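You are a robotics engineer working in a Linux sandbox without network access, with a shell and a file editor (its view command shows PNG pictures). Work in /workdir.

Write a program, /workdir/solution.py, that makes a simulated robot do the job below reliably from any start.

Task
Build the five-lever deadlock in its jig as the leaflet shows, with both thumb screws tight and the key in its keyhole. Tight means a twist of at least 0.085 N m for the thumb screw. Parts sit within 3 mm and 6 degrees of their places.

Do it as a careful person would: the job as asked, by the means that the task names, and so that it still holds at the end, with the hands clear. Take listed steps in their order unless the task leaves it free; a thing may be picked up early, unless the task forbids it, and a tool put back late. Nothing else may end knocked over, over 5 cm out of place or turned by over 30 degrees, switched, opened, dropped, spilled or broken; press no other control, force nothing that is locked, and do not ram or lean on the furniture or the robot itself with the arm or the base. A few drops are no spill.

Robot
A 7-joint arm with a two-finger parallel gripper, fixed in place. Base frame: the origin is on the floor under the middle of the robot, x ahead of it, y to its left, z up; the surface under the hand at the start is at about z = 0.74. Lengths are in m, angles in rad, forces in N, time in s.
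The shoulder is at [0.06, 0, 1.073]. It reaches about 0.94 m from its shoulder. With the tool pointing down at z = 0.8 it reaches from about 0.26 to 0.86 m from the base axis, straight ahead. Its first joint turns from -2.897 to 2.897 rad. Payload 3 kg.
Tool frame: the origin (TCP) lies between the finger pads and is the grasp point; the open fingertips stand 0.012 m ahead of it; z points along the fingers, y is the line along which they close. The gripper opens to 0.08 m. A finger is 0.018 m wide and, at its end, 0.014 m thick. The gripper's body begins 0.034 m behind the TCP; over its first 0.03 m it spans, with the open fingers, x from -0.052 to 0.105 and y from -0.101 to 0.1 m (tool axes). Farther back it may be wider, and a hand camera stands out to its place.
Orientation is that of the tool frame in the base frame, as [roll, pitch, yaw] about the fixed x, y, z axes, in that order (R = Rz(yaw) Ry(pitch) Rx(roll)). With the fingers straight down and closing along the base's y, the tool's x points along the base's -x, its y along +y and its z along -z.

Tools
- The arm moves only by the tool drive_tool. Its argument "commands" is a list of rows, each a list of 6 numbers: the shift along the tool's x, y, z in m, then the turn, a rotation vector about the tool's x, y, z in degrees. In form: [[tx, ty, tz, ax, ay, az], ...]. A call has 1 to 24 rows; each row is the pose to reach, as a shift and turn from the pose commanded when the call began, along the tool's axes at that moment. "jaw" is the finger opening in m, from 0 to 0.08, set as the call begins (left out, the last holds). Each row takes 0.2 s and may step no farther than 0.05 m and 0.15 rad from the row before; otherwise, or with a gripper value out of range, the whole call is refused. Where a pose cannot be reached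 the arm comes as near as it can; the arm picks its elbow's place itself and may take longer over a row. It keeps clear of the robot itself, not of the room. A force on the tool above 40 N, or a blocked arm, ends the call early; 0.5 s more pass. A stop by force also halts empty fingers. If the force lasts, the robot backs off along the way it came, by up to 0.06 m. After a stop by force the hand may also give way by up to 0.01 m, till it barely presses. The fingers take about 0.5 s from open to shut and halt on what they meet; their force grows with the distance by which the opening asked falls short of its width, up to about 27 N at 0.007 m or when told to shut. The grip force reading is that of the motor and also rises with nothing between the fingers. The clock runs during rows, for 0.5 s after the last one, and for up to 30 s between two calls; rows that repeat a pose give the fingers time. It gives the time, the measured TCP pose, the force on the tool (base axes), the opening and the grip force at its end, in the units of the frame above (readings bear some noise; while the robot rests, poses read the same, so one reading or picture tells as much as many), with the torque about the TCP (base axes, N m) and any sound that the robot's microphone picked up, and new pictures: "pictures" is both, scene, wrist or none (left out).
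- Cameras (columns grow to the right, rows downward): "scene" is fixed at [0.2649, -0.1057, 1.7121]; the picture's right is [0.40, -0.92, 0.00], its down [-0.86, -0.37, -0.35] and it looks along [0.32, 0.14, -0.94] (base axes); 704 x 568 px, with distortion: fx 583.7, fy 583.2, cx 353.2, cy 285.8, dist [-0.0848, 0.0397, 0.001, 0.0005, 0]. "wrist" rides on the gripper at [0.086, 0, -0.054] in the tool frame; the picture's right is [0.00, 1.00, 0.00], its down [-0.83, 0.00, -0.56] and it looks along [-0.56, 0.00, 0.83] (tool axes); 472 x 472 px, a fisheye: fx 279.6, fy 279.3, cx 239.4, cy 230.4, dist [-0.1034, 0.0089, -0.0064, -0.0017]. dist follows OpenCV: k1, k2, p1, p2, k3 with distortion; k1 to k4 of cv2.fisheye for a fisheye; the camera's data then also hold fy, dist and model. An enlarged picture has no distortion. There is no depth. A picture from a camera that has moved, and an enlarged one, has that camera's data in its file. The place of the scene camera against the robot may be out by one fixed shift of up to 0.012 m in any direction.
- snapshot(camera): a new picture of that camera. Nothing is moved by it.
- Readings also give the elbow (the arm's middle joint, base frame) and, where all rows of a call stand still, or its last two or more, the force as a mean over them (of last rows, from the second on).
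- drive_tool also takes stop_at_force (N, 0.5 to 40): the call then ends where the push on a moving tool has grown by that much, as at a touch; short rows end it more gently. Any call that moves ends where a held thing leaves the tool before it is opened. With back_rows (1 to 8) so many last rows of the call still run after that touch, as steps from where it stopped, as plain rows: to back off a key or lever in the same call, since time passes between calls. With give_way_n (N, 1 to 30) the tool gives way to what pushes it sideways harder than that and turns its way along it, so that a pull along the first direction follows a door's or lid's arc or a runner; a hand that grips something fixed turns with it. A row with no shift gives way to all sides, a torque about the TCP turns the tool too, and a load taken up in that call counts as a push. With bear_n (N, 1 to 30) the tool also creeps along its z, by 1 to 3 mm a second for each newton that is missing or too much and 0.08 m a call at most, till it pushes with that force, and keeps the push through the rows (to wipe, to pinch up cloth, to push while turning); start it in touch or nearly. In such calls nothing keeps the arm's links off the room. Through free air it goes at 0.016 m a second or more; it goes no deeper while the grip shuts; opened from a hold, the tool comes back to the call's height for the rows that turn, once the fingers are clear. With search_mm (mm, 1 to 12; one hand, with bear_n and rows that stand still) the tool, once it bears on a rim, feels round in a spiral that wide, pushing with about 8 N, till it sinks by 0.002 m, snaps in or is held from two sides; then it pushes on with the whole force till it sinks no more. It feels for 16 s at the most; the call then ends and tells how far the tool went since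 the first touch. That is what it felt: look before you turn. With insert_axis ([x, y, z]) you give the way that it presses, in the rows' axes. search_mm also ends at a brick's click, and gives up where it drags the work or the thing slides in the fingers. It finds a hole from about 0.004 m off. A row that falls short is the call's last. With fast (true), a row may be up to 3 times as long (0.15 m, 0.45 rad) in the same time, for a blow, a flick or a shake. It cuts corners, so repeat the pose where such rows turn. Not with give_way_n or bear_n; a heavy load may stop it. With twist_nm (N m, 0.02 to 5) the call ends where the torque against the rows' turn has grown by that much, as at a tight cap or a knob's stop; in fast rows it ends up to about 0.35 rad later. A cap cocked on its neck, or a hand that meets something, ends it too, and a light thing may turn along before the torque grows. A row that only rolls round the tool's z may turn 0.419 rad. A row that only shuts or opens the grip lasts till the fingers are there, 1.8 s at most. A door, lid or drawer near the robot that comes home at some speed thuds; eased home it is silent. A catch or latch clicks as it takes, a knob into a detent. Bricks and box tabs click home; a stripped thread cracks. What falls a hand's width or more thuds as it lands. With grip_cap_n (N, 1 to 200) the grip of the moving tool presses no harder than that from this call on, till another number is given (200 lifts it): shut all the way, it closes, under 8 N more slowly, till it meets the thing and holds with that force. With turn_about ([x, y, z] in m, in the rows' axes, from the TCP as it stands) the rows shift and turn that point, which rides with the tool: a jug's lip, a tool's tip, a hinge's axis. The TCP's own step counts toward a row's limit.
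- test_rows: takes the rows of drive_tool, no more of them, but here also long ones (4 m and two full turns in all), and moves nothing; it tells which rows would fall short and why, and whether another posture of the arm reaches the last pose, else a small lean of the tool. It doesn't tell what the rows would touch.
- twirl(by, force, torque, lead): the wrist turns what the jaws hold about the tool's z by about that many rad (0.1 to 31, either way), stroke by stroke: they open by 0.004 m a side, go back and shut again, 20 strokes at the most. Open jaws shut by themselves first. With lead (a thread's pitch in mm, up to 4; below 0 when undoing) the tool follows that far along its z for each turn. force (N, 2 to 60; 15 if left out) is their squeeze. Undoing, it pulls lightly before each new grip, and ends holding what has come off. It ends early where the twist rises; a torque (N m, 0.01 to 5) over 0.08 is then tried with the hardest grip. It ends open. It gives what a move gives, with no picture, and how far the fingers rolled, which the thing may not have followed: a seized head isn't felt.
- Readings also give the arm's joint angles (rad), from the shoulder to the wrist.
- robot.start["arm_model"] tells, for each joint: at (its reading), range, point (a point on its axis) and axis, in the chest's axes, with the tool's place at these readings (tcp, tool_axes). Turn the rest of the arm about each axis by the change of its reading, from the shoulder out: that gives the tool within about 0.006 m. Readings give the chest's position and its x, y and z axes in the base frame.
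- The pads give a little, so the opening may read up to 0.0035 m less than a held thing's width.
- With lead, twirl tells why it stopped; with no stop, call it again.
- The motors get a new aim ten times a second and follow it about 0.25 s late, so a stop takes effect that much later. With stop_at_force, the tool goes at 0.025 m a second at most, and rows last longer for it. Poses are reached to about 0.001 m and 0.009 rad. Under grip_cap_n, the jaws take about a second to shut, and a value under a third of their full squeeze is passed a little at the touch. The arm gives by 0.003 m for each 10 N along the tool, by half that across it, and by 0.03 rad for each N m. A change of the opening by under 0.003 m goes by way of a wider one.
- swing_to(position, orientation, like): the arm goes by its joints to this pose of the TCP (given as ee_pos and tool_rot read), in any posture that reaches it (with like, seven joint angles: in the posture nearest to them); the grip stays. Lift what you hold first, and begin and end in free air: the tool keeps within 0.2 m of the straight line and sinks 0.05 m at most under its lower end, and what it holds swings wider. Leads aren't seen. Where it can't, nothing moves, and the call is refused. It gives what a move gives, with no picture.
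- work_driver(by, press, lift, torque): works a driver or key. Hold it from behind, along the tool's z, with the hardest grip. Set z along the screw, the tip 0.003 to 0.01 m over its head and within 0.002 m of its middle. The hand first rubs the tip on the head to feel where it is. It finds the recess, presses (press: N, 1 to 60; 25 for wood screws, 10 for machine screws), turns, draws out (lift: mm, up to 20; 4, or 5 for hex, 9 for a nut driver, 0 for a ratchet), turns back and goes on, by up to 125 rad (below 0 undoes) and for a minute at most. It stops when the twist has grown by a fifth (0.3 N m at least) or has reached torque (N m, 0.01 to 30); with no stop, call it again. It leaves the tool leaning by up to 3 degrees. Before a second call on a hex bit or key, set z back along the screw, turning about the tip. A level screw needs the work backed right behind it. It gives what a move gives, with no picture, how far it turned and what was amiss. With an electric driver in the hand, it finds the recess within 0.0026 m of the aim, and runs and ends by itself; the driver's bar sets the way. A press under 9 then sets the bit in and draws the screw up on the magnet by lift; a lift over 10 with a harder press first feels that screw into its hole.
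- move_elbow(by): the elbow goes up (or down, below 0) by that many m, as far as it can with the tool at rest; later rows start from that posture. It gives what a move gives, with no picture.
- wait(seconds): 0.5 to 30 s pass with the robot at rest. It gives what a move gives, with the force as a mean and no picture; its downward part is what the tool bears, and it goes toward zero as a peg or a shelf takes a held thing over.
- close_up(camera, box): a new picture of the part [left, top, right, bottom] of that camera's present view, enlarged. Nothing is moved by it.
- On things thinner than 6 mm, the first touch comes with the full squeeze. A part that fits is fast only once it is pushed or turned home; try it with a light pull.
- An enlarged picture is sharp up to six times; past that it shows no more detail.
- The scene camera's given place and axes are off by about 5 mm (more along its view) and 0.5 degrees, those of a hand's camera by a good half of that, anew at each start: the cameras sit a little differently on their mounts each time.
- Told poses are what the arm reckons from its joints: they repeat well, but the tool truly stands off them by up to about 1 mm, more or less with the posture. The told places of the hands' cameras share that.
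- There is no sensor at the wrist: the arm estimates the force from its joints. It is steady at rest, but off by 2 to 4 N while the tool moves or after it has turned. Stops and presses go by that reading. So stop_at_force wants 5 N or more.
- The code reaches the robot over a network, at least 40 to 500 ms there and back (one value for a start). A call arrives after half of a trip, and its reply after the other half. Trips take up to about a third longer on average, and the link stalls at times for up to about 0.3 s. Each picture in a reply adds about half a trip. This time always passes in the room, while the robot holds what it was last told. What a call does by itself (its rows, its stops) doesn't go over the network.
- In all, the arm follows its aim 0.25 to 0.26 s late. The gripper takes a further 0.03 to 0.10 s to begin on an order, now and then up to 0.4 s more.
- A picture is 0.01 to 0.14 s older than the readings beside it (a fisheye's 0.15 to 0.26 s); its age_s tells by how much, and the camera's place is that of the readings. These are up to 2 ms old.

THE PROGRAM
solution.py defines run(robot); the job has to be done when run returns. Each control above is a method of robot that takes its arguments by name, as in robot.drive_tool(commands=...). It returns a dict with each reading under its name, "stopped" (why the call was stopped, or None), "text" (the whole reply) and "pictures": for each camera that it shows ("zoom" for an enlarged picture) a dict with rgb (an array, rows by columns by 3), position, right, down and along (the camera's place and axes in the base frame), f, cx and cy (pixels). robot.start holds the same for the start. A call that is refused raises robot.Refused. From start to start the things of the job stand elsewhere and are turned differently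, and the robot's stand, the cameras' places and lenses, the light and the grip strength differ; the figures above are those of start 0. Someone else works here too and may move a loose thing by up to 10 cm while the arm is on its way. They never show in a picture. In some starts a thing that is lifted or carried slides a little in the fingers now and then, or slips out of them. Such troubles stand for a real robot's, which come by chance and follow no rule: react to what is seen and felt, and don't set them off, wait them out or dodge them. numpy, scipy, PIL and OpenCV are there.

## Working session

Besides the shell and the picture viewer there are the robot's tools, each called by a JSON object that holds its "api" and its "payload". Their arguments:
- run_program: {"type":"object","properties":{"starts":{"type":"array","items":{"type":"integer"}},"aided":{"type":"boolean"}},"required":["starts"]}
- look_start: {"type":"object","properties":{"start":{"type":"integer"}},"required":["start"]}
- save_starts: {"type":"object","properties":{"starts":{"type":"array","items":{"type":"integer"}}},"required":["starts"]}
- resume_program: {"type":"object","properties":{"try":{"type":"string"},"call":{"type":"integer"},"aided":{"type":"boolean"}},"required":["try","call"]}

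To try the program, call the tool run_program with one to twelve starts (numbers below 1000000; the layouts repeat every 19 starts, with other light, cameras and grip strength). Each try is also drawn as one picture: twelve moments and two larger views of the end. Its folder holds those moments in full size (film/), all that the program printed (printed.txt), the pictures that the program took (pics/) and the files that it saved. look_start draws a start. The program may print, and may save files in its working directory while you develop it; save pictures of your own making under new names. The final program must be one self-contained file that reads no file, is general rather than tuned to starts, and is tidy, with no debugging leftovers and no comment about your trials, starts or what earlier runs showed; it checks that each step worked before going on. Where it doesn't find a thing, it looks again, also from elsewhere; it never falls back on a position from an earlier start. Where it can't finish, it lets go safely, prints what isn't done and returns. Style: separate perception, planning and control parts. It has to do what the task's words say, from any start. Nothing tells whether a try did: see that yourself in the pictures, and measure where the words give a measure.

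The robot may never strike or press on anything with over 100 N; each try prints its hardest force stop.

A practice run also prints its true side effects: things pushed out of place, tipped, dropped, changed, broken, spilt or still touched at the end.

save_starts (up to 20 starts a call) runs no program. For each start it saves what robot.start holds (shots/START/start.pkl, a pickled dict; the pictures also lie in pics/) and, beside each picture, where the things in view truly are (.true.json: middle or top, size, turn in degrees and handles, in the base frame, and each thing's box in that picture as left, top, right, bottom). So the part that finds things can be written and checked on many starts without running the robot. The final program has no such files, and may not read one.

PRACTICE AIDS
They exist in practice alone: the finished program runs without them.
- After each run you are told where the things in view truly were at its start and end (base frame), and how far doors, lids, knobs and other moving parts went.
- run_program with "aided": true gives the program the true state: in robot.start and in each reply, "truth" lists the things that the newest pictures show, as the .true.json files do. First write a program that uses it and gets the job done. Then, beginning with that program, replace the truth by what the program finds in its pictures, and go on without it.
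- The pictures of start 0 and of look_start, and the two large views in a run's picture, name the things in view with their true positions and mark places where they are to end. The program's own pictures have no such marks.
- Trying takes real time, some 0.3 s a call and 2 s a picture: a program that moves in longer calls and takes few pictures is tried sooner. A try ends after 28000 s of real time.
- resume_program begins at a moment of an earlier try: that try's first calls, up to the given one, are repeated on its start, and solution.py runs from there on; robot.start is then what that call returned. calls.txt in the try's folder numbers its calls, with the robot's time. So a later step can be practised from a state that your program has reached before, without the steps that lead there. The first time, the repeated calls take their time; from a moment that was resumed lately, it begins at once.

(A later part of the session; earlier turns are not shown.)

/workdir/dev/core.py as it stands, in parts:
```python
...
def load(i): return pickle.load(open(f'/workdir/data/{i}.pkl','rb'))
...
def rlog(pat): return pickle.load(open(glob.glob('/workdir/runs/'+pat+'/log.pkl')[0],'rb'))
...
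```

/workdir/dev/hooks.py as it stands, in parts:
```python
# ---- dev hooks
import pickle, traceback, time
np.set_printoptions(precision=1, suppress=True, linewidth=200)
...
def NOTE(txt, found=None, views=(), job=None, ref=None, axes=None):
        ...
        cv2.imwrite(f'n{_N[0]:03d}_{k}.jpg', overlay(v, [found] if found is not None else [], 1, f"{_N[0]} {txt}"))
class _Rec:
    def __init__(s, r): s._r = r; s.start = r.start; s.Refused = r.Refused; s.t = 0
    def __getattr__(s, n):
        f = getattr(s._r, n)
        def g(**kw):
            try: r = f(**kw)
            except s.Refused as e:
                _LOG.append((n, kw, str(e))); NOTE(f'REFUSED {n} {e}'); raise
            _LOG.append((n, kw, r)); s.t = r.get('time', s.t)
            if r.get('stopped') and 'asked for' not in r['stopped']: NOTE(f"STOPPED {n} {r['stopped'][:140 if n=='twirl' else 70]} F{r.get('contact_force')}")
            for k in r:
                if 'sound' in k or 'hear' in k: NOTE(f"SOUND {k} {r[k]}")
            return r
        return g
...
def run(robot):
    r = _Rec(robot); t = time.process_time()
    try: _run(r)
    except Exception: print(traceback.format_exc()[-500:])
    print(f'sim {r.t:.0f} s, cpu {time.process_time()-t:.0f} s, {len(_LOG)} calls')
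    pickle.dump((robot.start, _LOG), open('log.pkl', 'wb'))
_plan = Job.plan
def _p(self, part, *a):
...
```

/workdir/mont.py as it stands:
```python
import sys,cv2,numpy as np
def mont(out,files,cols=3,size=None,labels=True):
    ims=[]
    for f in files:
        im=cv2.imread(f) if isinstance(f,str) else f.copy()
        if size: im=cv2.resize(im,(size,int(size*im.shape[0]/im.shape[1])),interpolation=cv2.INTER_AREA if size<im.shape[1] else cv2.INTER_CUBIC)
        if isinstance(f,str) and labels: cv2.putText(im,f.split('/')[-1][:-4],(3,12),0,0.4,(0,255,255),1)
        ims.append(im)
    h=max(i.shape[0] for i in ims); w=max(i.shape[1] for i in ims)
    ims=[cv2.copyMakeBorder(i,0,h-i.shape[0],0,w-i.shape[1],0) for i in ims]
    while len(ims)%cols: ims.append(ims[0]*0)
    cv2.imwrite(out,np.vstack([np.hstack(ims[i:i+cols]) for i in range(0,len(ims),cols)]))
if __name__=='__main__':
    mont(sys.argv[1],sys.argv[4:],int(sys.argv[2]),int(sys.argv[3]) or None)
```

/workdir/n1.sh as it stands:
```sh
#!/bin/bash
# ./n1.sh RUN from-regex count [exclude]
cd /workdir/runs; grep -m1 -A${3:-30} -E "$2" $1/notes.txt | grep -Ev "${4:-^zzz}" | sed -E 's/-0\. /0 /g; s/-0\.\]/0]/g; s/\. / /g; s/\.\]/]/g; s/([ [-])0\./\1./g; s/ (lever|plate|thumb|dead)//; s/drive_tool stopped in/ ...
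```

```bash
cd /workdir && for d in runs/033_*; do echo "== $d: $(ls $d | wc -l) files; $(cat $d/printed.txt 2>/dev/null | tr '\n' ' ' | cut -c1-300)"; grep -E "MISHAP|STOPPED|REFUSED|SOUND" $d/notes.txt 2>/dev/null | cut -c1-200; done; ls -la runs/033_start58 | grep -v jpg | head -50; ls -la runs/033_start65 runs/033_start60
```

```text
== runs/033_start57: 189 files; The lock is built. sim 1350 s, cpu 283 s, 740 calls 
== runs/033_start58: 199 files; The lock is built. sim 1401 s, cpu 320 s, 794 calls 
57 c195 MISHAP the red lever does not sit in the fingers as it should
== runs/033_start60: 151 files; 
== runs/033_start61: 164 files; 
20 c54 STOPPED drive_tool stopped in row 11: the held thing left the tool; the commanded pose is F[-1.9, 0.1, -2.2]
21 c54 MISHAP stopped in row 11: the held thing left the tool; the commanded pose is now the measured one
== runs/033_start62: 147 files; 
102 c341 MISHAP the black lever does not sit in the fingers as it should
113 c398 STOPPED drive_tool stopped in row 13: the held thing left the tool; the commanded pose is F[-0.1, -1.0, 2.3]
114 c398 MISHAP stopped in row 13: the held thing left the tool; the commanded pose is now the measured one
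119 c417 MISHAP the fingers have missed the black lever
124 c438 MISHAP the fingers have missed the black lever
129 c456 MISHAP the fingers have missed the black lever
134 c474 MISHAP the fingers have missed the black lever
141 c511 MISHAP the fingers have missed the black lever
146 c530 MISHAP the fingers have missed the black lever
== runs/033_start63: 192 files; The lock is built. sim 1514 s, cpu 272 s, 742 calls 
113 c387 MISHAP the fingers have missed the green lever
114 c388 STOPPED drive_tool stopped in row 2: the force on the tool passed its limit at 51 N (the F[1.2, -1.3, -3.0]
== runs/033_start65: 189 files; 
170 c603 STOPPED drive_tool stopped in row 6: the held thing left the tool; the commanded pose is F[-2.6, 0.5, 2.6]
171 c603 MISHAP stopped in row 6: the held thing left the tool; the commanded pose is now the measured one
== runs/033_start67: 206 files; The lock is built. sim 1899 s, cpu 291 s, 810 calls 
58 c213 MISHAP the dead bolt is no longer where it was
169 c634 REFUSED drive_tool row 1 steps farther than a row can; nothing moved
170 c634 MISHAP row 1 steps farther than a row can; nothing moved
== runs/033_start68: 144 files; 
19 c50 STOPPED drive_tool stopped in row 6: the held thing left the tool; the commanded pose is F[-2.2, -1.0, 0.0]
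20 c50 MISHAP stopped in row 6: the held thing left the tool; the commanded pose is now the measured one
38 c115 STOPPED drive_tool stopped in row 8: the held thing left the tool; the commanded pose is F[1.8, -1.1, 3.0]
39 c115 MISHAP stopped in row 8: the held thing left the tool; the commanded pose is now the measured one
56 c177 STOPPED drive_tool stopped in row 1: the held thing left the tool; the commanded pose is F[3.6, -0.9, 6.4]
57 c177 MISHAP stopped in row 1: the held thing left the tool; the commanded pose is now the measured one
== runs/033_start69: 184 files; The lock is built. sim 1437 s, cpu 288 s, 701 calls 
140 c451 MISHAP the thumb screw 1 does not sit in the fingers as it should
== runs/033_start72: 272 files; The lock is built. sim 1796 s, cpu 383 s, 900 calls 
59 c78 MISHAP the thumb screw 2 is no longer where it was
== runs/033_start73: 208 files; The lock is built. sim 1597 s, cpu 461 s, 817 calls 
49 c168 STOPPED drive_tool stopped in row 6: the held thing left the tool; the commanded pose is F[-2.0, -0.8, 1.1]
50 c168 MISHAP stopped in row 6: the held thing left the tool; the commanded pose is now the measured one
116 c384 STOPPED drive_tool stopped in row 10: the held thing left the tool; the commanded pose is F[-2.6, -1.7, -0.4]
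117 c384 MISHAP stopped in row 10: the held thing left the tool; the commanded pose is now the measured one
total 116968
drwxr-xr-x  4 agent agent      4096 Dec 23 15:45 .
drwxr-xr-x 91 agent agent      4096 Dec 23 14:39 ..
-rw-r--r--  1 agent agent     17909 Jan  1  1970 calls.txt
drwxr-xr-x  2 agent agent      4096 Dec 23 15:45 film
-rw-r--r--  1 agent agent   1356753 Jan  1  1970 film.png
-rw-r--r--  1 agent agent 108980620 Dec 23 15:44 log.pkl
-rw-r--r--  1 agent agent     13330 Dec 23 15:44 notes.txt
drwxr-xr-x  2 agent agent     12288 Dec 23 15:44 pics
-rw-r--r--  1 agent agent        52 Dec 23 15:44 printed.txt
-rw-r--r--  1 agent agent      5804 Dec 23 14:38 s00_32.pkl
-rw-r--r--  1 agent agent      5807 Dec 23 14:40 s01_74.pkl
-rw-r--r--  1 agent agent      5810 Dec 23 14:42 s02_115.pkl
-rw-r--r--  1 agent agent      5812 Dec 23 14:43 s03_176.pkl
-rw-r--r--  1 agent agent      5814 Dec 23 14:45 s04_264.pkl
-rw-r--r--  1 agent agent      5816 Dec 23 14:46 s05_303.pkl
-rw-r--r--  1 agent agent      5818 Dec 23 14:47 s06_343.pkl
-rw-r--r--  1 agent agent      5820 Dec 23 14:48 s07_411.pkl
-rw-r--r--  1 agent agent      5822 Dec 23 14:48 s08_445.pkl
-rw-r--r--  1 agent agent      5824 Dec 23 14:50 s09_522.pkl
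-rw-r--r--  1 agent agent      5826 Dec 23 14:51 s10_558.pkl
-rw-r--r--  1 agent agent      5828 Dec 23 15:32 s11_647.pkl
-rw-r--r--  1 agent agent      5830 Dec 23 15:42 s12_743.pkl
-rw-r--r--  1 agent agent    112367 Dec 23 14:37 solution.py
-rw-r--r--  1 agent agent      4481 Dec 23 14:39 w015.pkl
-rw-r--r--  1 agent agent      4484 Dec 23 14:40 w027.pkl
-rw-r--r--  1 agent agent      4487 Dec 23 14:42 w039.pkl
-rw-r--r--  1 agent agent      4489 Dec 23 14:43 w052.pkl
-rw-r--r--  1 agent agent      4489 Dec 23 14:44 w058.pkl
-rw-r--r--  1 agent agent      4489 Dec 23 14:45 w063.pkl
-rw-r--r--  1 agent agent      4491 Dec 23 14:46 w075.pkl
-rw-r--r--  1 agent agent      4493 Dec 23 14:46 w087.pkl
-rw-r--r--  1 agent agent      4495 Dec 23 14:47 w099.pkl
-rw-r--r--  1 agent agent      4495 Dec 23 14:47 w104.pkl
-rw-r--r--  1 agent agent      4497 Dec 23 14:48 w116.pkl
-rw-r--r--  1 agent agent      4499 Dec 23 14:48 w128.pkl
-rw-r--r--  1 agent agent      4499 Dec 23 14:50 w133.pkl
-rw-r--r--  1 agent agent      4501 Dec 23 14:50 w145.pkl
-rw-r--r--  1 agent agent      4503 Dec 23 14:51 w157.pkl
-rw-r--r--  1 agent agent      4505 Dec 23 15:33 w171.pkl
-rw-r--r--  1 agent agent      4507 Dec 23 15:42 w185.pkl
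runs/033_start60:
total 6560
drwxr-xr-x  4 agent agent   4096 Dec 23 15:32 .
drwxr-xr-x 91 agent agent   4096 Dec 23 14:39 ..
drwxr-xr-x  2 agent agent  32768 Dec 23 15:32 .link
-rw-r--r--  1 agent agent  46947 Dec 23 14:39 n001_0.jpg
-rw-r--r--  1 agent agent  45881 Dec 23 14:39 n001_1.jpg
-rw-r--r--  1 agent agent  49863 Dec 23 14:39 n001_2.jpg
-rw-r--r--  1 agent agent  45824 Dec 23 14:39 n001_3.jpg
-rw-r--r--  1 agent agent  37171 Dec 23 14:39 n003_0.jpg
-rw-r--r--  1 agent agent  47534 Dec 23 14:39 n003_1.jpg
-rw-r--r--  1 agent agent  43201 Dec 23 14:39 n004_0.jpg
-rw-r--r--  1 agent agent  44369 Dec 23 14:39 n004_1.jpg
-rw-r--r--  1 agent agent  43815 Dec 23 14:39 n005_0.jpg
-rw-r--r--  1 agent agent  43974 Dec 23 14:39 n006_0.jpg
-rw-r--r--  1 agent agent  52415 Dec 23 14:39 n006_1.jpg
-rw-r--r--  1 agent agent  44725 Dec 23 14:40 n007_0.jpg
-rw-r--r--  1 agent agent  44700 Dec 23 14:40 n008_0.jpg
-rw-r--r--  1 agent agent  44674 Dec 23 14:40 n009_0.jpg
-rw-r--r--  1 agent agent  44314 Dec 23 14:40 n010_0.jpg
-rw-r--r--  1 agent agent  44060 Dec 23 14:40 n011_0.jpg
-rw-r--r--  1 agent agent  52254 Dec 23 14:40 n011_1.jpg
-rw-r--r--  1 agent agent  36142 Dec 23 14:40 n012_0.jpg
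-rw-r--r--  1 agent agent  44368 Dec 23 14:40 n012_1.jpg
-rw-r--r--  1 agent agent  43629 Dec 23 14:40 n013_0.jpg
-rw-r--r--  1 agent agent  42708 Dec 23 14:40 n013_1.jpg
-rw-r--r--  1 agent agent  35363 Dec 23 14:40 n014_0.jpg
-rw-r--r--  1 agent agent  33370 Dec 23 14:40 n014_1.jpg
-rw-r--r--  1 agent agent  54569 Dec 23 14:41 n015_0.jpg
-rw-r--r--  1 agent agent  53113 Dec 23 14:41 n015_1.jpg
-rw-r--r--  1 agent agent  58663 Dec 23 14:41 n017_0.jpg
-rw-r--r--  1 agent agent  51625 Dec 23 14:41 n019_0.jpg
-rw-r--r--  1 agent agent  52765 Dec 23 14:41 n020_0.jpg
-rw-r--r--  1 agent agent  39749 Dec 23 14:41 n021_0.jpg
-rw-r--r--  1 agent agent  53107 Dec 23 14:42 n024_0.jpg
-rw-r--r--  1 agent agent  58516 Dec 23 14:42 n025_0.jpg
-rw-r--r--  1 agent agent  58818 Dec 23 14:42 n025_1.jpg
-rw-r--r--  1 agent agent  46894 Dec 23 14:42 n027_0.jpg
-rw-r--r--  1 agent agent  45000 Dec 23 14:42 n027_1.jpg
-rw-r--r--  1 agent agent  48670 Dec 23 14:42 n029_0.jpg
-rw-r--r--  1 agent agent  56894 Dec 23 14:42 n031_0.jpg
-rw-r--r--  1 agent agent  61298 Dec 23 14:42 n032_0.jpg
-rw-r--r--  1 agent agent  43269 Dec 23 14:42 n033_0.jpg
-rw-r--r--  1 agent agent  61004 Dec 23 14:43 n036_0.jpg
-rw-r--r--  1 agent agent  59212 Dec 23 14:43 n037_0.jpg
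-rw-r--r--  1 agent agent  56680 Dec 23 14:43 n037_1.jpg
-rw-r--r--  1 agent agent  43721 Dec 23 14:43 n039_0.jpg
-rw-r--r--  1 agent agent  44634 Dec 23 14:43 n039_1.jpg
-rw-r--r--  1 agent agent  41274 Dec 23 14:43 n041_0.jpg
-rw-r--r--  1 agent agent  45324 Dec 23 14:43 n043_0.jpg
-rw-r--r--  1 agent agent  49521 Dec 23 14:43 n044_0.jpg
-rw-r--r--  1 agent agent  54793 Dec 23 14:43 n045_0.jpg
-rw-r--r--  1 agent agent  50029 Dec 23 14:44 n048_0.jpg
-rw-r--r--  1 agent agent  56801 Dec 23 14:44 n049_0.jpg
-rw-r--r--  1 agent agent  55449 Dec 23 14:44 n049_1.jpg
-rw-r--r--  1 agent agent  49868 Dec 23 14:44 n051_0.jpg
-rw-r--r--  1 agent agent  47878 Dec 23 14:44 n051_1.jpg
-rw-r--r--  1 agent agent  46188 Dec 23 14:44 n053_0.jpg
-rw-r--r--  1 agent agent  51995 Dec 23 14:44 n055_0.jpg
-rw-r--r--  1 agent agent  54561 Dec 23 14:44 n056_0.jpg
-rw-r--r--  1 agent agent  57105 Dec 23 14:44 n057_0.jpg
-rw-r--r--  1 agent agent  55403 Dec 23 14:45 n060_0.jpg
-rw-r--r--  1 agent agent  55877 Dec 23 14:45 n061_0.jpg
-rw-r--r--  1 agent agent  57007 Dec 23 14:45 n061_1.jpg
-rw-r--r--  1 agent agent  50276 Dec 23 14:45 n063_0.jpg
-rw-r--r--  1 agent agent  50870 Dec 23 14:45 n063_1.jpg
-rw-r--r--  1 agent agent  47863 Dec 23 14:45 n065_0.jpg
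-rw-r--r--  1 agent agent  51603 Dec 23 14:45 n067_0.jpg
-rw-r--r--  1 agent agent  52698 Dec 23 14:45 n068_0.jpg
-rw-r--r--  1 agent agent  56998 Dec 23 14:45 n069_0.jpg
-rw-r--r--  1 agent agent  53747 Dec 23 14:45 n072_0.jpg
-rw-r--r--  1 agent agent  57082 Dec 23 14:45 n073_0.jpg
-rw-r--r--  1 agent agent  57498 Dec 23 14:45 n073_1.jpg
-rw-r--r--  1 agent agent  46947 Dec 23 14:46 n075_0.jpg
-rw-r--r--  1 agent agent  48524 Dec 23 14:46 n075_1.jpg
-rw-r--r--  1 agent agent  47417 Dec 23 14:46 n077_0.jpg
-rw-r--r--  1 agent agent  50589 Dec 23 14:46 n079_0.jpg
-rw-r--r--  1 agent agent  54943 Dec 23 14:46 n080_0.jpg
-rw-r--r--  1 agent agent  57009 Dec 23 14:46 n081_0.jpg
-rw-r--r--  1 agent agent  55880 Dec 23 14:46 n084_0.jpg
-rw-r--r--  1 agent agent  56198 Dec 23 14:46 n085_0.jpg
-rw-r--r--  1 agent agent  57601 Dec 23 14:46 n085_1.jpg
-rw-r--r--  1 agent agent  45788 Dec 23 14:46 n087_0.jpg
-rw-r--r--  1 agent agent  47458 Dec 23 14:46 n087_1.jpg
-rw-r--r--  1 agent agent  46389 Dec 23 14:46 n089_0.jpg
-rw-r--r--  1 agent agent  50082 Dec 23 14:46 n091_0.jpg
-rw-r--r--  1 agent agent  53592 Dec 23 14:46 n092_0.jpg
-rw-r--r--  1 agent agent  57259 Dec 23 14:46 n093_0.jpg
-rw-r--r--  1 agent agent  54853 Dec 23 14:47 n096_0.jpg
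-rw-r--r--  1 agent agent  57563 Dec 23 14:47 n097_0.jpg
-rw-r--r--  1 agent agent  58831 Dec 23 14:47 n097_1.jpg
-rw-r--r--  1 agent agent  47363 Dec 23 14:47 n099_0.jpg
-rw-r--r--  1 agent agent  48176 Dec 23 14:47 n099_1.jpg
-rw-r--r--  1 agent agent  46018 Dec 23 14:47 n101_0.jpg
-rw-r--r--  1 agent agent  52577 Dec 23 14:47 n103_0.jpg
-rw-r--r--  1 agent agent  53586 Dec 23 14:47 n104_0.jpg
-rw-r--r--  1 agent agent  57614 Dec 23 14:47 n105_0.jpg
-rw-r--r--  1 agent agent  54984 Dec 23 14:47 n108_0.jpg
-rw-r--r--  1 agent agent  57583 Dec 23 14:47 n109_0.jpg
-rw-r--r--  1 agent agent  58375 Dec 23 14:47 n109_1.jpg
-rw-r--r--  1 agent agent  43496 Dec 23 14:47 n111_0.jpg
-rw-r--r--  1 agent agent  42152 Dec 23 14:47 n111_1.jpg
-rw-r--r--  1 agent agent  40552 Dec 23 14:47 n113_0.jpg
-rw-r--r--  1 agent agent  45788 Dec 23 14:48 n115_0.jpg
-rw-r--r--  1 agent agent  49620 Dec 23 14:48 n116_0.jpg
-rw-r--r--  1 agent agent  56648 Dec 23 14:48 n117_0.jpg
-rw-r--r--  1 agent agent  50861 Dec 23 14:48 n120_0.jpg
-rw-r--r--  1 agent agent  54581 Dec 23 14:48 n121_0.jpg
-rw-r--r--  1 agent agent  56082 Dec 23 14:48 n121_1.jpg
-rw-r--r--  1 agent agent  44296 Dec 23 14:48 n123_0.jpg
-rw-r--r--  1 agent agent  43365 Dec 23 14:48 n123_1.jpg
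-rw-r--r--  1 agent agent  47137 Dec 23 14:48 n125_0.jpg
-rw-r--r--  1 agent agent  43300 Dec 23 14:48 n127_0.jpg
-rw-r--r--  1 agent agent  44828 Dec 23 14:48 n128_0.jpg
-rw-r--r--  1 agent agent  51557 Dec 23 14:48 n129_0.jpg
-rw-r--r--  1 agent agent  45508 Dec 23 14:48 n132_0.jpg
-rw-r--r--  1 agent agent  50346 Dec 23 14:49 n133_0.jpg
-rw-r--r--  1 agent agent  50578 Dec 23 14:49 n133_1.jpg
-rw-r--r--  1 agent agent  38059 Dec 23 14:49 n135_0.jpg
-rw-r--r--  1 agent agent  38251 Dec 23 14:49 n135_1.jpg
-rw-r--r--  1 agent agent  39132 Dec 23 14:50 n137_0.jpg
-rw-r--r--  1 agent agent  41199 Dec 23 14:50 n139_0.jpg
-rw-r--r--  1 agent agent  43180 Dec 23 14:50 n140_0.jpg
-rw-r--r--  1 agent agent  49006 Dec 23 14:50 n141_0.jpg
-rw-r--r--  1 agent agent  42711 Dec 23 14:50 n144_0.jpg
-rw-r--r--  1 agent agent  39647 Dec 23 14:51 n145_0.jpg
-rw-r--r--  1 agent agent  42933 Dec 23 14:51 n145_1.jpg
-rw-r--r--  1 agent agent  38860 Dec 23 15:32 n147_0.jpg
-rw-r--r--  1 agent agent  41995 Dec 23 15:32 n147_1.jpg
-rw-r--r--  1 agent agent  10010 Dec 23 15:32 notes.txt
drwxr-xr-x  2 agent agent  12288 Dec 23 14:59 pics
-rw-r--r--  1 agent agent      0 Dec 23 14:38 printed.txt
-rw-r--r--  1 agent agent   5820 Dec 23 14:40 s00_32.pkl
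-rw-r--r--  1 agent agent   5823 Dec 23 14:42 s01_75.pkl
-rw-r--r--  1 agent agent   5826 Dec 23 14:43 s02_113.pkl
-rw-r--r--  1 agent agent   5828 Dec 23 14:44 s03_159.pkl
-rw-r--r--  1 agent agent   5830 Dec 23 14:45 s04_199.pkl
-rw-r--r--  1 agent agent   5832 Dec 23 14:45 s05_233.pkl
-rw-r--r--  1 agent agent   5834 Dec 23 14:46 s06_269.pkl
-rw-r--r--  1 agent agent   5836 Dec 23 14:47 s07_304.pkl
-rw-r--r--  1 agent agent   5838 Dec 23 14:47 s08_340.pkl
-rw-r--r--  1 agent agent   5840 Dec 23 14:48 s09_375.pkl
-rw-r--r--  1 agent agent   5842 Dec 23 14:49 s10_417.pkl
-rw-r--r--  1 agent agent   5844 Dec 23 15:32 s11_510.pkl
-rw-r--r--  1 agent agent 112367 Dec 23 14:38 solution.py
-rw-r--r--  1 agent agent   4497 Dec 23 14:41 w015.pkl
-rw-r--r--  1 agent agent   4500 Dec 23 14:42 w027.pkl
-rw-r--r--  1 agent agent   4503 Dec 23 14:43 w039.pkl
-rw-r--r--  1 agent agent   4505 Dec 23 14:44 w051.pkl
-rw-r--r--  1 agent agent   4507 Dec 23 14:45 w063.pkl
-rw-r--r--  1 agent agent   4509 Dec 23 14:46 w075.pkl
-rw-r--r--  1 agent agent   4511 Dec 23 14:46 w087.pkl
-rw-r--r--  1 agent agent   4513 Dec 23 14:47 w099.pkl
-rw-r--r--  1 agent agent   4515 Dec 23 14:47 w111.pkl
-rw-r--r--  1 agent agent   4517 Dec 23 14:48 w123.pkl
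-rw-r--r--  1 agent agent   4519 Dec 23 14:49 w135.pkl

runs/033_start65:
total 8644
drwxr-xr-x  4 agent agent   4096 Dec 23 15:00 .
drwxr-xr-x 91 agent agent   4096 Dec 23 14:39 ..
drwxr-xr-x  2 agent agent  36864 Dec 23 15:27 .link
-rw-r--r--  1 agent agent  49345 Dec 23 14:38 n001_0.jpg
-rw-r--r--  1 agent agent  48492 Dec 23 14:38 n001_1.jpg
-rw-r--r--  1 agent agent  50560 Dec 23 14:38 n001_2.jpg
-rw-r--r--  1 agent agent  49202 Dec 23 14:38 n001_3.jpg
-rw-r--r--  1 agent agent  44921 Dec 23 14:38 n003_0.jpg
-rw-r--r--  1 agent agent  47335 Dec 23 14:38 n003_1.jpg
-rw-r--r--  1 agent agent  45065 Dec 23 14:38 n004_0.jpg
-rw-r--r--  1 agent agent  50642 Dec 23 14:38 n004_1.jpg
-rw-r--r--  1 agent agent  45907 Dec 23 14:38 n005_0.jpg
-rw-r--r--  1 agent agent  45990 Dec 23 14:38 n006_0.jpg
-rw-r--r--  1 agent agent  44539 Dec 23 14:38 n006_1.jpg
-rw-r--r--  1 agent agent  46434 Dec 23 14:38 n007_0.jpg
-rw-r--r--  1 agent agent  46885 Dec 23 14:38 n008_0.jpg
-rw-r--r--  1 agent agent  46722 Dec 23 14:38 n009_0.jpg
-rw-r--r--  1 agent agent  51307 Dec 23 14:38 n010_0.jpg
-rw-r--r--  1 agent agent  45350 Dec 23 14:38 n010_1.jpg
-rw-r--r--  1 agent agent  44175 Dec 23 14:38 n011_0.jpg
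-rw-r--r--  1 agent agent  46178 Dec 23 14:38 n011_1.jpg
-rw-r--r--  1 agent agent  41820 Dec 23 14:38 n012_0.jpg
-rw-r--r--  1 agent agent  44998 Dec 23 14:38 n013_0.jpg
-rw-r--r--  1 agent agent  39053 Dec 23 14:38 n014_0.jpg
-rw-r--r--  1 agent agent  55613 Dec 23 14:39 n015_0.jpg
-rw-r--r--  1 agent agent  54758 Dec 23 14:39 n015_1.jpg
-rw-r--r--  1 agent agent  51955 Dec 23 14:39 n016_0.jpg
-rw-r--r--  1 agent agent  51247 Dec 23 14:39 n016_1.jpg
-rw-r--r--  1 agent agent  47072 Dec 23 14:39 n018_0.jpg
-rw-r--r--  1 agent agent  49221 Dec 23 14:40 n020_0.jpg
-rw-r--r--  1 agent agent  56026 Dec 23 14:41 n021_0.jpg
-rw-r--r--  1 agent agent  53719 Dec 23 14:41 n021_1.jpg
-rw-r--r--  1 agent agent  57960 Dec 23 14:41 n023_0.jpg
-rw-r--r--  1 agent agent  53276 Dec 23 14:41 n025_0.jpg
-rw-r--r--  1 agent agent  54490 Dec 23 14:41 n026_0.jpg
-rw-r--r--  1 agent agent  45319 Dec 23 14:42 n027_0.jpg
-rw-r--r--  1 agent agent  54817 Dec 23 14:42 n030_0.jpg
-rw-r--r--  1 agent agent  60518 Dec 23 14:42 n031_0.jpg
-rw-r--r--  1 agent agent  60536 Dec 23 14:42 n031_1.jpg
-rw-r--r--  1 agent agent  49525 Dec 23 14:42 n033_0.jpg
-rw-r--r--  1 agent agent  49974 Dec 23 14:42 n033_1.jpg
-rw-r--r--  1 agent agent  49993 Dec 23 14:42 n035_0.jpg
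-rw-r--r--  1 agent agent  53832 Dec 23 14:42 n037_0.jpg
-rw-r--r--  1 agent agent  55719 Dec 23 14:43 n038_0.jpg
-rw-r--r--  1 agent agent  44895 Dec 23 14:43 n039_0.jpg
-rw-r--r--  1 agent agent  54976 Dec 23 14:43 n042_0.jpg
-rw-r--r--  1 agent agent  56372 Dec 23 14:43 n043_0.jpg
-rw-r--r--  1 agent agent  43882 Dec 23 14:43 n044_0.jpg
-rw-r--r--  1 agent agent  55027 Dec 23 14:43 n047_0.jpg
-rw-r--r--  1 agent agent  58166 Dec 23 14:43 n048_0.jpg
-rw-r--r--  1 agent agent  60572 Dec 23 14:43 n048_1.jpg
-rw-r--r--  1 agent agent  44826 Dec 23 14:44 n050_0.jpg
-rw-r--r--  1 agent agent  47923 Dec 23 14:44 n050_1.jpg
-rw-r--r--  1 agent agent  49122 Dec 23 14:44 n052_0.jpg
-rw-r--r--  1 agent agent  47091 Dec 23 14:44 n054_0.jpg
-rw-r--r--  1 agent agent  41101 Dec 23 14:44 n055_0.jpg
-rw-r--r--  1 agent agent  42324 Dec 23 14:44 n055_1.jpg
-rw-r--r--  1 agent agent  41993 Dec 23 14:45 n057_0.jpg
-rw-r--r--  1 agent agent  44387 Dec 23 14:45 n059_0.jpg
-rw-r--r--  1 agent agent  52952 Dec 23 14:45 n060_0.jpg
-rw-r--r--  1 agent agent  58057 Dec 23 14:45 n061_0.jpg
-rw-r--r--  1 agent agent  53609 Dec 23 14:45 n064_0.jpg
-rw-r--r--  1 agent agent  52963 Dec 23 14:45 n065_0.jpg
-rw-r--r--  1 agent agent  58724 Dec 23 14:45 n066_0.jpg
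-rw-r--r--  1 agent agent  53664 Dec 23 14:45 n069_0.jpg
-rw-r--r--  1 agent agent  52892 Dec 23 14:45 n070_0.jpg
-rw-r--r--  1 agent agent  57436 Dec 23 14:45 n071_0.jpg
-rw-r--r--  1 agent agent  53576 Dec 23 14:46 n074_0.jpg
-rw-r--r--  1 agent agent  53053 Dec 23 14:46 n075_0.jpg
-rw-r--r--  1 agent agent  57738 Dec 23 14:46 n076_0.jpg
-rw-r--r--  1 agent agent  53927 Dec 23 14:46 n079_0.jpg
-rw-r--r--  1 agent agent  58157 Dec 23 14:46 n080_0.jpg
-rw-r--r--  1 agent agent  56331 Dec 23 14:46 n080_1.jpg
-rw-r--r--  1 agent agent  56563 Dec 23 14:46 n081_0.jpg
-rw-r--r--  1 agent agent  58099 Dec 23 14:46 n081_1.jpg
-rw-r--r--  1 agent agent  50908 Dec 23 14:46 n083_0.jpg
-rw-r--r--  1 agent agent  52148 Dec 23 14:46 n083_1.jpg
-rw-r--r--  1 agent agent  49315 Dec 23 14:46 n085_0.jpg
-rw-r--r--  1 agent agent  53387 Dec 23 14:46 n087_0.jpg
-rw-r--r--  1 agent agent  54949 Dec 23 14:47 n088_0.jpg
-rw-r--r--  1 agent agent  58958 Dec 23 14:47 n089_0.jpg
-rw-r--r--  1 agent agent  56590 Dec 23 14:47 n092_0.jpg
-rw-r--r--  1 agent agent  55060 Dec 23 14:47 n093_0.jpg
-rw-r--r--  1 agent agent  58702 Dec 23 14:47 n094_0.jpg
-rw-r--r--  1 agent agent  56522 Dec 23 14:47 n097_0.jpg
-rw-r--r--  1 agent agent  57413 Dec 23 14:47 n098_0.jpg
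-rw-r--r--  1 agent agent  58436 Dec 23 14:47 n098_1.jpg
-rw-r--r--  1 agent agent  53097 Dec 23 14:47 n100_0.jpg
-rw-r--r--  1 agent agent  52590 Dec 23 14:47 n100_1.jpg
-rw-r--r--  1 agent agent  50161 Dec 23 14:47 n102_0.jpg
-rw-r--r--  1 agent agent  53411 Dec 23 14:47 n104_0.jpg
-rw-r--r--  1 agent agent  54795 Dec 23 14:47 n105_0.jpg
-rw-r--r--  1 agent agent  58501 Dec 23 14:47 n106_0.jpg
-rw-r--r--  1 agent agent  55700 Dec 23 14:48 n109_0.jpg
-rw-r--r--  1 agent agent  58599 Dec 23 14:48 n110_0.jpg
-rw-r--r--  1 agent agent  59732 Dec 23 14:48 n110_1.jpg
-rw-r--r--  1 agent agent  49590 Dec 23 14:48 n112_0.jpg
-rw-r--r--  1 agent agent  51417 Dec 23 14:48 n112_1.jpg
-rw-r--r--  1 agent agent  51023 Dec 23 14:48 n114_0.jpg
-rw-r--r--  1 agent agent  52464 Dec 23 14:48 n116_0.jpg
-rw-r--r--  1 agent agent  55528 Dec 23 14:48 n117_0.jpg
-rw-r--r--  1 agent agent  58808 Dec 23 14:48 n118_0.jpg
-rw-r--r--  1 agent agent  57058 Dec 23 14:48 n121_0.jpg
-rw-r--r--  1 agent agent  57916 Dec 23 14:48 n122_0.jpg
-rw-r--r--  1 agent agent  59252 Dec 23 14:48 n122_1.jpg
-rw-r--r--  1 agent agent  49446 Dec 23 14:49 n124_0.jpg
-rw-r--r--  1 agent agent  49967 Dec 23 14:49 n124_1.jpg
-rw-r--r--  1 agent agent  48905 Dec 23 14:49 n126_0.jpg
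-rw-r--r--  1 agent agent  53242 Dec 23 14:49 n128_0.jpg
-rw-r--r--  1 agent agent  54996 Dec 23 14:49 n129_0.jpg
-rw-r--r--  1 agent agent  59384 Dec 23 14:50 n130_0.jpg
-rw-r--r--  1 agent agent  56683 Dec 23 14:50 n133_0.jpg
-rw-r--r--  1 agent agent  59062 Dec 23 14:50 n134_0.jpg
-rw-r--r--  1 agent agent  60345 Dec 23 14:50 n134_1.jpg
-rw-r--r--  1 agent agent  50669 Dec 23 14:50 n136_0.jpg
-rw-r--r--  1 agent agent  50494 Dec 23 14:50 n136_1.jpg
-rw-r--r--  1 agent agent  49752 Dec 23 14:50 n138_0.jpg
-rw-r--r--  1 agent agent  53633 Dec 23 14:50 n140_0.jpg
-rw-r--r--  1 agent agent  55065 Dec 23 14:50 n141_0.jpg
-rw-r--r--  1 agent agent  58747 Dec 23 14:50 n142_0.jpg
-rw-r--r--  1 agent agent  56164 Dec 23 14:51 n145_0.jpg
-rw-r--r--  1 agent agent  58482 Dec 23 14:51 n146_0.jpg
-rw-r--r--  1 agent agent  59772 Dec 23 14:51 n146_1.jpg
-rw-r--r--  1 agent agent  47392 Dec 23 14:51 n148_0.jpg
-rw-r--r--  1 agent agent  46544 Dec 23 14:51 n148_1.jpg
-rw-r--r--  1 agent agent  47243 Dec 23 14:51 n150_0.jpg
-rw-r--r--  1 agent agent  49117 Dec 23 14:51 n152_0.jpg
-rw-r--r--  1 agent agent  47149 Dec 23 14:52 n153_0.jpg
-rw-r--r--  1 agent agent  45440 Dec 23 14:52 n153_1.jpg
-rw-r--r--  1 agent agent  44497 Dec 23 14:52 n155_0.jpg
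-rw-r--r--  1 agent agent  48818 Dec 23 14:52 n157_0.jpg
-rw-r--r--  1 agent agent  52609 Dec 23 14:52 n158_0.jpg
-rw-r--r--  1 agent agent  59261 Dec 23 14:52 n159_0.jpg
-rw-r--r--  1 agent agent  52723 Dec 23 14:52 n162_0.jpg
-rw-r--r--  1 agent agent  55983 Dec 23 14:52 n163_0.jpg
-rw-r--r--  1 agent agent  57258 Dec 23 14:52 n163_1.jpg
-rw-r--r--  1 agent agent  50606 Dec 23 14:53 n165_0.jpg
-rw-r--r--  1 agent agent  49699 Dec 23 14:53 n165_1.jpg
-rw-r--r--  1 agent agent  52663 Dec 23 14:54 n167_0.jpg
-rw-r--r--  1 agent agent  49388 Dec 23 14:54 n169_0.jpg
-rw-r--r--  1 agent agent  47557 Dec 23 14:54 n172_0.jpg
-rw-r--r--  1 agent agent  47220 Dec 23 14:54 n172_1.jpg
-rw-r--r--  1 agent agent  52672 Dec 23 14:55 n174_0.jpg
-rw-r--r--  1 agent agent  49892 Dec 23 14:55 n176_0.jpg
-rw-r--r--  1 agent agent  51097 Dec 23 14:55 n177_0.jpg
-rw-r--r--  1 agent agent  51735 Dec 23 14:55 n177_1.jpg
-rw-r--r--  1 agent agent  50544 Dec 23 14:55 n179_0.jpg
-rw-r--r--  1 agent agent  47272 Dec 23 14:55 n181_0.jpg
-rw-r--r--  1 agent agent  47930 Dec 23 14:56 n182_0.jpg
-rw-r--r--  1 agent agent  52641 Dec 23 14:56 n183_0.jpg
-rw-r--r--  1 agent agent  48140 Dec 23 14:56 n186_0.jpg
-rw-r--r--  1 agent agent  52554 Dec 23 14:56 n187_0.jpg
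-rw-r--r--  1 agent agent  53122 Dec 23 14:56 n187_1.jpg
-rw-r--r--  1 agent agent  39727 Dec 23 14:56 n189_0.jpg
-rw-r--r--  1 agent agent  39059 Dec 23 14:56 n189_1.jpg
-rw-r--r--  1 agent agent  42165 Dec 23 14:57 n191_0.jpg
-rw-r--r--  1 agent agent  45560 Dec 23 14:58 n193_0.jpg
-rw-r--r--  1 agent agent  39534 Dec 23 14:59 n194_0.jpg
-rw-r--r--  1 agent agent  39367 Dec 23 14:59 n194_1.jpg
-rw-r--r--  1 agent agent  42126 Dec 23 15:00 n196_0.jpg
-rw-r--r--  1 agent agent  13631 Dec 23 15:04 notes.txt
drwxr-xr-x  2 agent agent  12288 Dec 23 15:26 pics
-rw-r--r--  1 agent agent      0 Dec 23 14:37 printed.txt
-rw-r--r--  1 agent agent   5636 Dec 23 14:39 s00_32.pkl
-rw-r--r--  1 agent agent   5639 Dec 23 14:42 s01_108.pkl
-rw-r--r--  1 agent agent   5642 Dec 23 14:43 s02_161.pkl
-rw-r--r--  1 agent agent   5644 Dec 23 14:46 s03_302.pkl
-rw-r--r--  1 agent agent   5646 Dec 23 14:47 s04_348.pkl
-rw-r--r--  1 agent agent   5648 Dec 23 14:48 s05_389.pkl
-rw-r--r--  1 agent agent   5650 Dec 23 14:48 s06_431.pkl
-rw-r--r--  1 agent agent   5652 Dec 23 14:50 s07_472.pkl
-rw-r--r--  1 agent agent   5654 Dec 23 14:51 s08_511.pkl
-rw-r--r--  1 agent agent   5656 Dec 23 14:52 s09_582.pkl
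-rw-r--r--  1 agent agent   5658 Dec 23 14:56 s10_681.pkl
-rw-r--r--  1 agent agent 112367 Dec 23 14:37 solution.py
-rw-r--r--  1 agent agent   4313 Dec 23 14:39 w015.pkl
-rw-r--r--  1 agent agent   4313 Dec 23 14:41 w021.pkl
-rw-r--r--  1 agent agent   4316 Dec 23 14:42 w033.pkl
-rw-r--r--  1 agent agent   4319 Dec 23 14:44 w050.pkl
-rw-r--r--  1 agent agent   4319 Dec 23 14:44 w055.pkl
-rw-r--r--  1 agent agent   4321 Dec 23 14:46 w083.pkl
-rw-r--r--  1 agent agent   4323 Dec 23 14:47 w100.pkl
-rw-r--r--  1 agent agent   4325 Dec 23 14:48 w112.pkl
-rw-r--r--  1 agent agent   4327 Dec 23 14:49 w124.pkl
-rw-r--r--  1 agent agent   4329 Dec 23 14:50 w136.pkl
-rw-r--r--  1 agent agent   4331 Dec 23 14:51 w148.pkl
-rw-r--r--  1 agent agent   4331 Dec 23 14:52 w153.pkl
-rw-r--r--  1 agent agent   4333 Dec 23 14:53 w165.pkl
-rw-r--r--  1 agent agent   4333 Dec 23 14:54 w172.pkl
-rw-r--r--  1 agent agent   4333 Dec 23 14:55 w177.pkl
-rw-r--r--  1 agent agent   4335 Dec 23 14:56 w189.pkl
-rw-r--r--  1 agent agent   4335 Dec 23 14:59 w194.pkl
```

```bash
cd /workdir && ./n1.sh 033_start62 "^96 " 55 "survey"; cat dev/core.py | cut -c1-220
```

```text
96 c319 seat blue e0.74 f0.93 d[1 -.3 .3][0 0 .1]
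97 c323 inspect black e0.77 f1.00 [207.4 -38.9 8.3] y2.0 t0.5
98 c323 PLAN black to [-26 7 13] p0 cost7 o14 f11.2 t0/0 y92/90
99 c325 hover black e0.83 f0.98 d[0 .3 0][0 0 -.1]
100 c338 gripped err[.2 .3 0][-.1 0 .3] F[.4 1.4 3.2] gap 23.1
101 c341 in hand black e0.11 f0.21 d[8.5 -1.8 3.7][.1 20.8 -.6]
102 c341 MISHAP the black does not sit in the fingers as it should
103 c347 inspect black e0.77 f0.93 [202.9 -18.9 .4] y-7.8 t14.1
104 c347 PLAN black to [211 -42 8] p16 cost10 o9 f0.0 t1/15 y22/31
105 c349 hover black e0.80 f0.91 d[0 .3 .1][0 0 .1]
106 c362 gripped err[.1 .2 .4][0 0 -.3] F[.6 -.2 1.2] gap 56.7
107 c365 in hand black e0.72 f0.72 d[-.1 1.4 .3][-.3 .8 .1]
108 c381 inspect black e0.78 f0.98 [210.6 -41.5 8.2] y0.3 t0.6
109 c381 PLAN black to [-26 7 13] p0 cost7 o14 f11.2 t8/8 y90/90
110 c384 hover black e0.82 f0.99 d[-.2 .3 -.1][0 0 -.1]
111 c394 gripped err[.5 -.2 0][-.2 0 .4] F[-.7 2.3 2] gap 23.1
112 c397 in hand black e0.81 f0.93 d[.5 .3 0][-.4 .2 1.4]
113 c398 STOPPED  row 13: the held thing left the tool F[-.1, -1.0, 2.3]
114 c398 MISHAP stopped in row 13: the held thing left the tool
115 c404 inspect black e0.72 f0.97 [-22.1 18.6 13.2] y-17.9 t0.6
116 c404 PLAN black to [135 -42 8] p1 cost18 o14 f0.0 t16/16 y72/90
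117 c407 hover black e0.70 f0.90 d[.3 .1 0][0 0 0]
118 c417 gripped err[-.3 .9 .3][.1 .1 1] F[1.3 5 2.7] gap 31.5
119 c417 MISHAP the fingers have missed the black
120 c425 inspect black e0.72 f0.96 [-21.7 18.7 13.1] y-20.4 t0.6
121 c425 PLAN black to [177 -42 8] p1 cost36 o14 f0.0 t16/16 y-110/90
122 c428 hover black e0.72 f0.97 d[-.2 .1 -.1][0 0 .1]
123 c438 gripped err[-.6 1.1 .9][.1 -.2 1.4] F[0 4.8 -.1] gap 32.2
124 c438 MISHAP the fingers have missed the black
125 c444 inspect black e0.73 f0.96 [-21.9 18.4 13] y-19.3 t0.4
126 c444 PLAN black to [135 -42 8] p1 cost44 o14 f0.0 t16/16 y71/90
127 c446 hover black e0.71 f0.90 d[.7 .2 -.2][0 0 0]
128 c456 gripped err[-.2 1.9 .8][.3 .2 .9] F[.8 4.8 4.2] gap 32.2
129 c456 MISHAP the fingers have missed the black
130 c462 inspect black e0.68 f0.95 [-21.5 18.7 13] y-19.6 t0.5
131 c462 PLAN black to [177 -42 8] p1 cost39 o14 f0.0 t24/24 y-110/90
132 c464 hover black e0.73 f0.98 d[-.3 .3 -.1][0 0 0]
133 c474 gripped err[-.4 1 .7][0 -.3 .9] F[.5 4.9 -.9] gap 32.2
134 c474 MISHAP the fingers have missed the black
135 c480 inspect black e0.69 f0.96 [-21.2 17.6 13.2] y-20.5 t0.5
136 c480 PLAN push black [-1 14 33] to [6 27 27] t28 y12
137 c498 inspect black e0.71 f0.95 [-20.7 19.2 13.1] y-20.8 t0.6
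138 c498 PLAN black to [177 -42 8] p1 cost38 o14 f0.0 t16/16 y-111/90
139 c500 hover black e0.75 f0.98 d[0 .1 0][0 0 -.1]
140 c511 gripped err[-.4 .5 .3][.1 0 1.1] F[.2 .3 2.8] gap 32.9
141 c511 MISHAP the fingers have missed the black
142 c517 inspect black e0.68 f0.95 [-21.2 18.2 13.1] y-19.8 t0.5
143 c517 PLAN black to [177 -42 8] p1 cost60 o14 f0.0 t16/16 y-110/90
144 c520 hover black e0.75 f0.96 d[-.1 0 0][0 0 0]
145 c530 gripped err[-.3 1.4 .7][0 -.3 1.1] F[.5 4.6 1.2] gap 32.5
146 c530 MISHAP the fingers have missed the black
147 c536 inspect black e0.70 f0.96 [-21.1 18.1 13.2] y-18.6 t0.6
148 c536 PLAN black to [135 -42 8] p1 cost49 o14 f0.0 t24/24 y71/90
import os;os.environ['OMP_NUM_THREADS']=os.environ['OPENBLAS_NUM_THREADS']='1'
import glob,pickle,sys,time
for _f in sorted(glob.glob('/workdir/src/*.py')): exec(compile(open(_f).read(),_f,'exec'))
sys.path.insert(0,'/workdir')
from mont import mont
np.set_printoptions(precision=2,suppress=True,linewidth=200)
def overlay(v,things,k=1.0,txt='',others=(),gam=.75):
    im=cv2.resize((255*(np.clip(v.rgb[...,::-1],0,255)/255.)**gam).astype('u1'),None,fx=k,fy=k,interpolation=cv2.INTER_CUBIC if k>1 else cv2.INTER_AREA)
    for t in things:
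        e=t.shape.edges_seen_from(apply(inverse(t.pose),v.eye),500)
        if not len(e): continue
        ok=v.shows(apply(t.pose,e.lifted),others)
        for p,o in zip(v.project(apply(t.pose,e.point)),ok):
            if abs(p).max()<5e3: cv2.circle(im,tuple(np.round(((p+.5)*k-.5)*16).astype(int).tolist()),11,(0,255,0) if o else (0,0,255),-1,cv2.LINE_AA,4)
    cv2.putText(im,txt,(3,14),0,.5,(0,255,255),1);return im
def load(i): return pickle.load(open(f'/workdir/data/{i}.pkl','rb'))
def mm(T): T=T.copy();T[:3,3]*=1e3;return T
def show(T): return f"{T[:3,3].round(1)} yaw {heading(T[:3,0]):.1f} tilt {angle(T[:3,2],EZ):.1f}"
SH={'lock case':CASE,'bolt keep':KEEP,'dead bolt':BOLT,'cover plate':COVER,'thumb screw':SCREW,'spacer plate':SPACER,'lever key':KEY,**{c+' lever':s for c,s in LEVERS.items()}}
def views_of(i,D=None):
    D=D or load(i);J,dX=pickle.load(open('/workdir/dev/cal.pkl','rb'))[i];out={};bc=bench_colour(D['log'][2]['pic']['rgb'])
    for e in D['log']:
        if e['cam']=='wrist':
            T=camera_pose(e['pic'])@inverse(mm(D['X']))
            out.setdefault(e['name'],[]).append(View(e['pic'],camera_pose(e['pic'])@dX,bc,T,hand=[Thing(fingers(round(e['gap']*1e3)),T),Thing(PALM,T)]))
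    return D,J,out
def undist(p):
    K=np.array([[p['f'],0,p['cx']],[0,p['fy'],p['cy']],[0,0,1]]);K2=K.copy();K2[1,1]=p['f'];q=dict(p);q['rgb']=cv2.undistort(p['rgb'],K,np.array(p['dist']),None,K2);return q
from types import SimpleNamespace as NS
exec((lambda s:s[s.index('def describe'):s.index('Job.plan = _p')])(open('/workdir/dev/hooks.py').read()))
PN={p.name:p for p in LEAFLET_ORDER}
def wload(pat):
    J,L,S,B,n,st=pickle.load(open(sorted(glob.glob('/workdir/runs/'+pat))[-1],'rb'))
    w=World(Arm(NS(start=st)).kinematics);w.station=J;w.leaflet=Thing(LEAFLET,L);w.sightings={PN[k]:Sighting(PN[k].shape,p) for k,p in S.items()};w.built=[PN[k] for k in B]
    return w,PN[n]
def rlog(pat): return pickle.load(open(glob.glob('/workdir/runs/'+pat+'/log.pkl')[0],'rb'))
def why(w,part,goals=None,final=True,n=8):
    P=TransferPlanner(w,part,w.sightings[part].pose);names=['neigh/own','leaf','bench','jig','trays','leaf2']+[p.name for p in w.sightings if p is not part]
    f=lambda r:'IK' if r[0]==-np.inf else {names[k]:round(float(r[k]),1) for k in np.flatnonzero(r<1.5)}
    for t in sorted(P._candidates(goals or [w.seat(part)],final),key=lambda t:t.cost)[:n]:
        o,r=P._pick_room(t.source@t.grip,t.pinch.width);ok=P._assess(t,part.fall if final else 12,final);t.fall=(part.fall if final else 12) if t.fall is None else t.fall
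        print('  ',ok,describe(t,w),f(r),f(w.room(raised(t.goal@t.grip,t.fall),t.release_gap,P.things)))
def sload(pat):
    S=pickle.load(open(sorted(glob.glob('/workdir/runs/'+pat))[-1],'rb'));w=World(Arm(NS(start=S['start'])).kinematics);w.station=S['J']
    w.leaflet=Thing(LEAFLET,S['L']);w.sightings={PN[k]:Sighting(PN[k].shape,p) for k,p in S['S'].items()};w.built=[PN[k] for k in S['B']]
    return w,S
@lru_cache(2)
def _rl(run): return rlog(run)[1],sload(run+'/s00*.pkl')[1],{int(l.split()[0]):int(l.split()[1][1:]) for l in open(glob.glob('/workdir/runs/'+run+'/notes.txt')[0])}
def nviews(run,note,count=1):
    "the last views taken before that note"
    L,S,N=_rl(run);out=[];gap=80
    for n,kw,r in L[:N[note]]:
        if isinstance(r,str): continue
        gap=r.get('finger_gap',gap/1e3)*1e3
        if 'ee_pos' in r: T=frame(Rotation.from_euler('xyz',r['tool_rot']).as_matrix(),1000*np.array(r['ee_pos']))
        if n=='close_up' and kw['camera']=='wrist': out.append((r['pictures']['zoom'],gap,T))
    V=[]
    for p,g,T in out[-count:]:
        V.append(View(p,T@S['cam'][0],S['cam'][2],T,(Thing(fingers(round(g)),T),Thing(PALM,T))))
    return V
```

```bash
cd /workdir && python - <<'X'
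s=open('dev/hooks.py').read()
s=s.replace("_LOG.append((n, kw, str(e))); NOTE","_keep((n, kw, str(e))); NOTE").replace("_LOG.append((n, kw, r)); s.t","_keep((n, kw, r)); s.t")
s=s.replace("class _Rec:","def _keep(e):\n    _LOG.append(0)\n    with open('log.pk2', 'ab') as f: pickle.dump(e, f)\nclass _Rec:")
s=s.replace("    pickle.dump((robot.start, _LOG), open('log.pkl', 'wb'))\n","")
s=s.replace("    r = _Rec(robot); t = time.process_time()\n","    r = _Rec(robot); t = time.process_time(); pickle.dump(robot.start, open('log.pk2', 'wb'))\n")
s=s.replace("{len(_LOG)} calls')","{len(_LOG)} calls, {resource.getrusage(0).ru_maxrss//1024} MB')").replace("import pickle, traceback, time","import pickle, traceback, time, resource")
open('dev/hooks.py','w').write(s)
s=open('dev/core.py').read()
s=s.replace("def rlog(pat): return pickle.load(open(glob.glob('/workdir/runs/'+pat+'/log.pkl')[0],'rb'))","""def rlog(pat):
    f=glob.glob('/workdir/runs/'+pat+'/log.pk?')[0];h=open(f,'rb');a=pickle.load(h);L=[]
    if f.endswith('l'): return a
    with suppress(EOFError,pickle.UnpicklingError):
        while 1: L.append(pickle.load(h))
    return a,L""")
open('dev/core.py','w').write(s)
X
rm -rf runs/033_*/.link
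ls runs | tr '\n' ' '; echo; ls shots | tr '\n' ' '; ./n1.sh 027_start52 "inspect dead" 14; ./n1.sh 025_start56 "inspect dead" 14; ls runs/027_start52/*.jpg runs/025_start56/*.jpg | xargs -n1 basename | tr '\n' ' '
```

```text
002_start0 003_start0 004_start0 005_start0 006_start3 007_start0 007_start1 007_start2 007_start3 007_start4 007_start5 007_start6 007_start7 007_start8 007_start9 008_start10 008_start11 008_start12 008_start13 008_start14 008_start15 008_start16 008_start17 008_start18 009_start3 010_start3 011_start3 011_start8 012_start3 013_start3 014_start22 015_start22 015_start3 015_start4 015_start6 016_start22 017_start22 018_start22 019_start0 019_start1 019_start4 020_start1 020_start12 020_start14 020_start16 020_start17 020_start2 020_start4 020_start5 020_start6 020_start7 020_start8 020_start9 021_start14 021_start18 022_start1 022_start40 022_start45 022_start46 022_start48 022_start49 022_start51 022_start52 022_start53 022_start54 022_start55 022_start56 023_start56 024_start56 025_start56 026_start52 027_start52 028_start46 029_start46 030_start46 031_start49 032_start49 033_start57 033_start58 033_start60 033_start61 033_start62 033_start63 033_start65 033_start67 033_start68 033_start69 033_start72 033_start73 
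0 1 10 11 12 13 14 15 16 17 18 2 3 4 5 6 7 8 9 1 c4 inspect bolt e0.57 f0.88 [16.5 18.1 -1.2] y-114.8 t2.1
2 c28 STOPPED  row 1: the held thing left the tool F[3.6, -1.5, 1.9]
1 c4 inspect bolt e0.63 f0.97 [52.3 64.3 -.5] y117.6 t2.1
2 c33 [1 0 0] e0.00 f0.00 [52.3 66.7 .3] y116.2 t1.8
3 c55 [0 -.8 0] e0.00 f0.00 [62.3 71.1 1] y101.4 t2.5
4 c62 STOPPED  row 1: the held thing left the tool F[2.0, -.9, 1.6]
5 c63 end e0.00 f0.00 [52.1 109.5 -2.8] y100.6 t24.1
n001_0.jpg n001_1.jpg n002_0.jpg n003_0.jpg n005_0.jpg n001_0.jpg n001_1.jpg 
```

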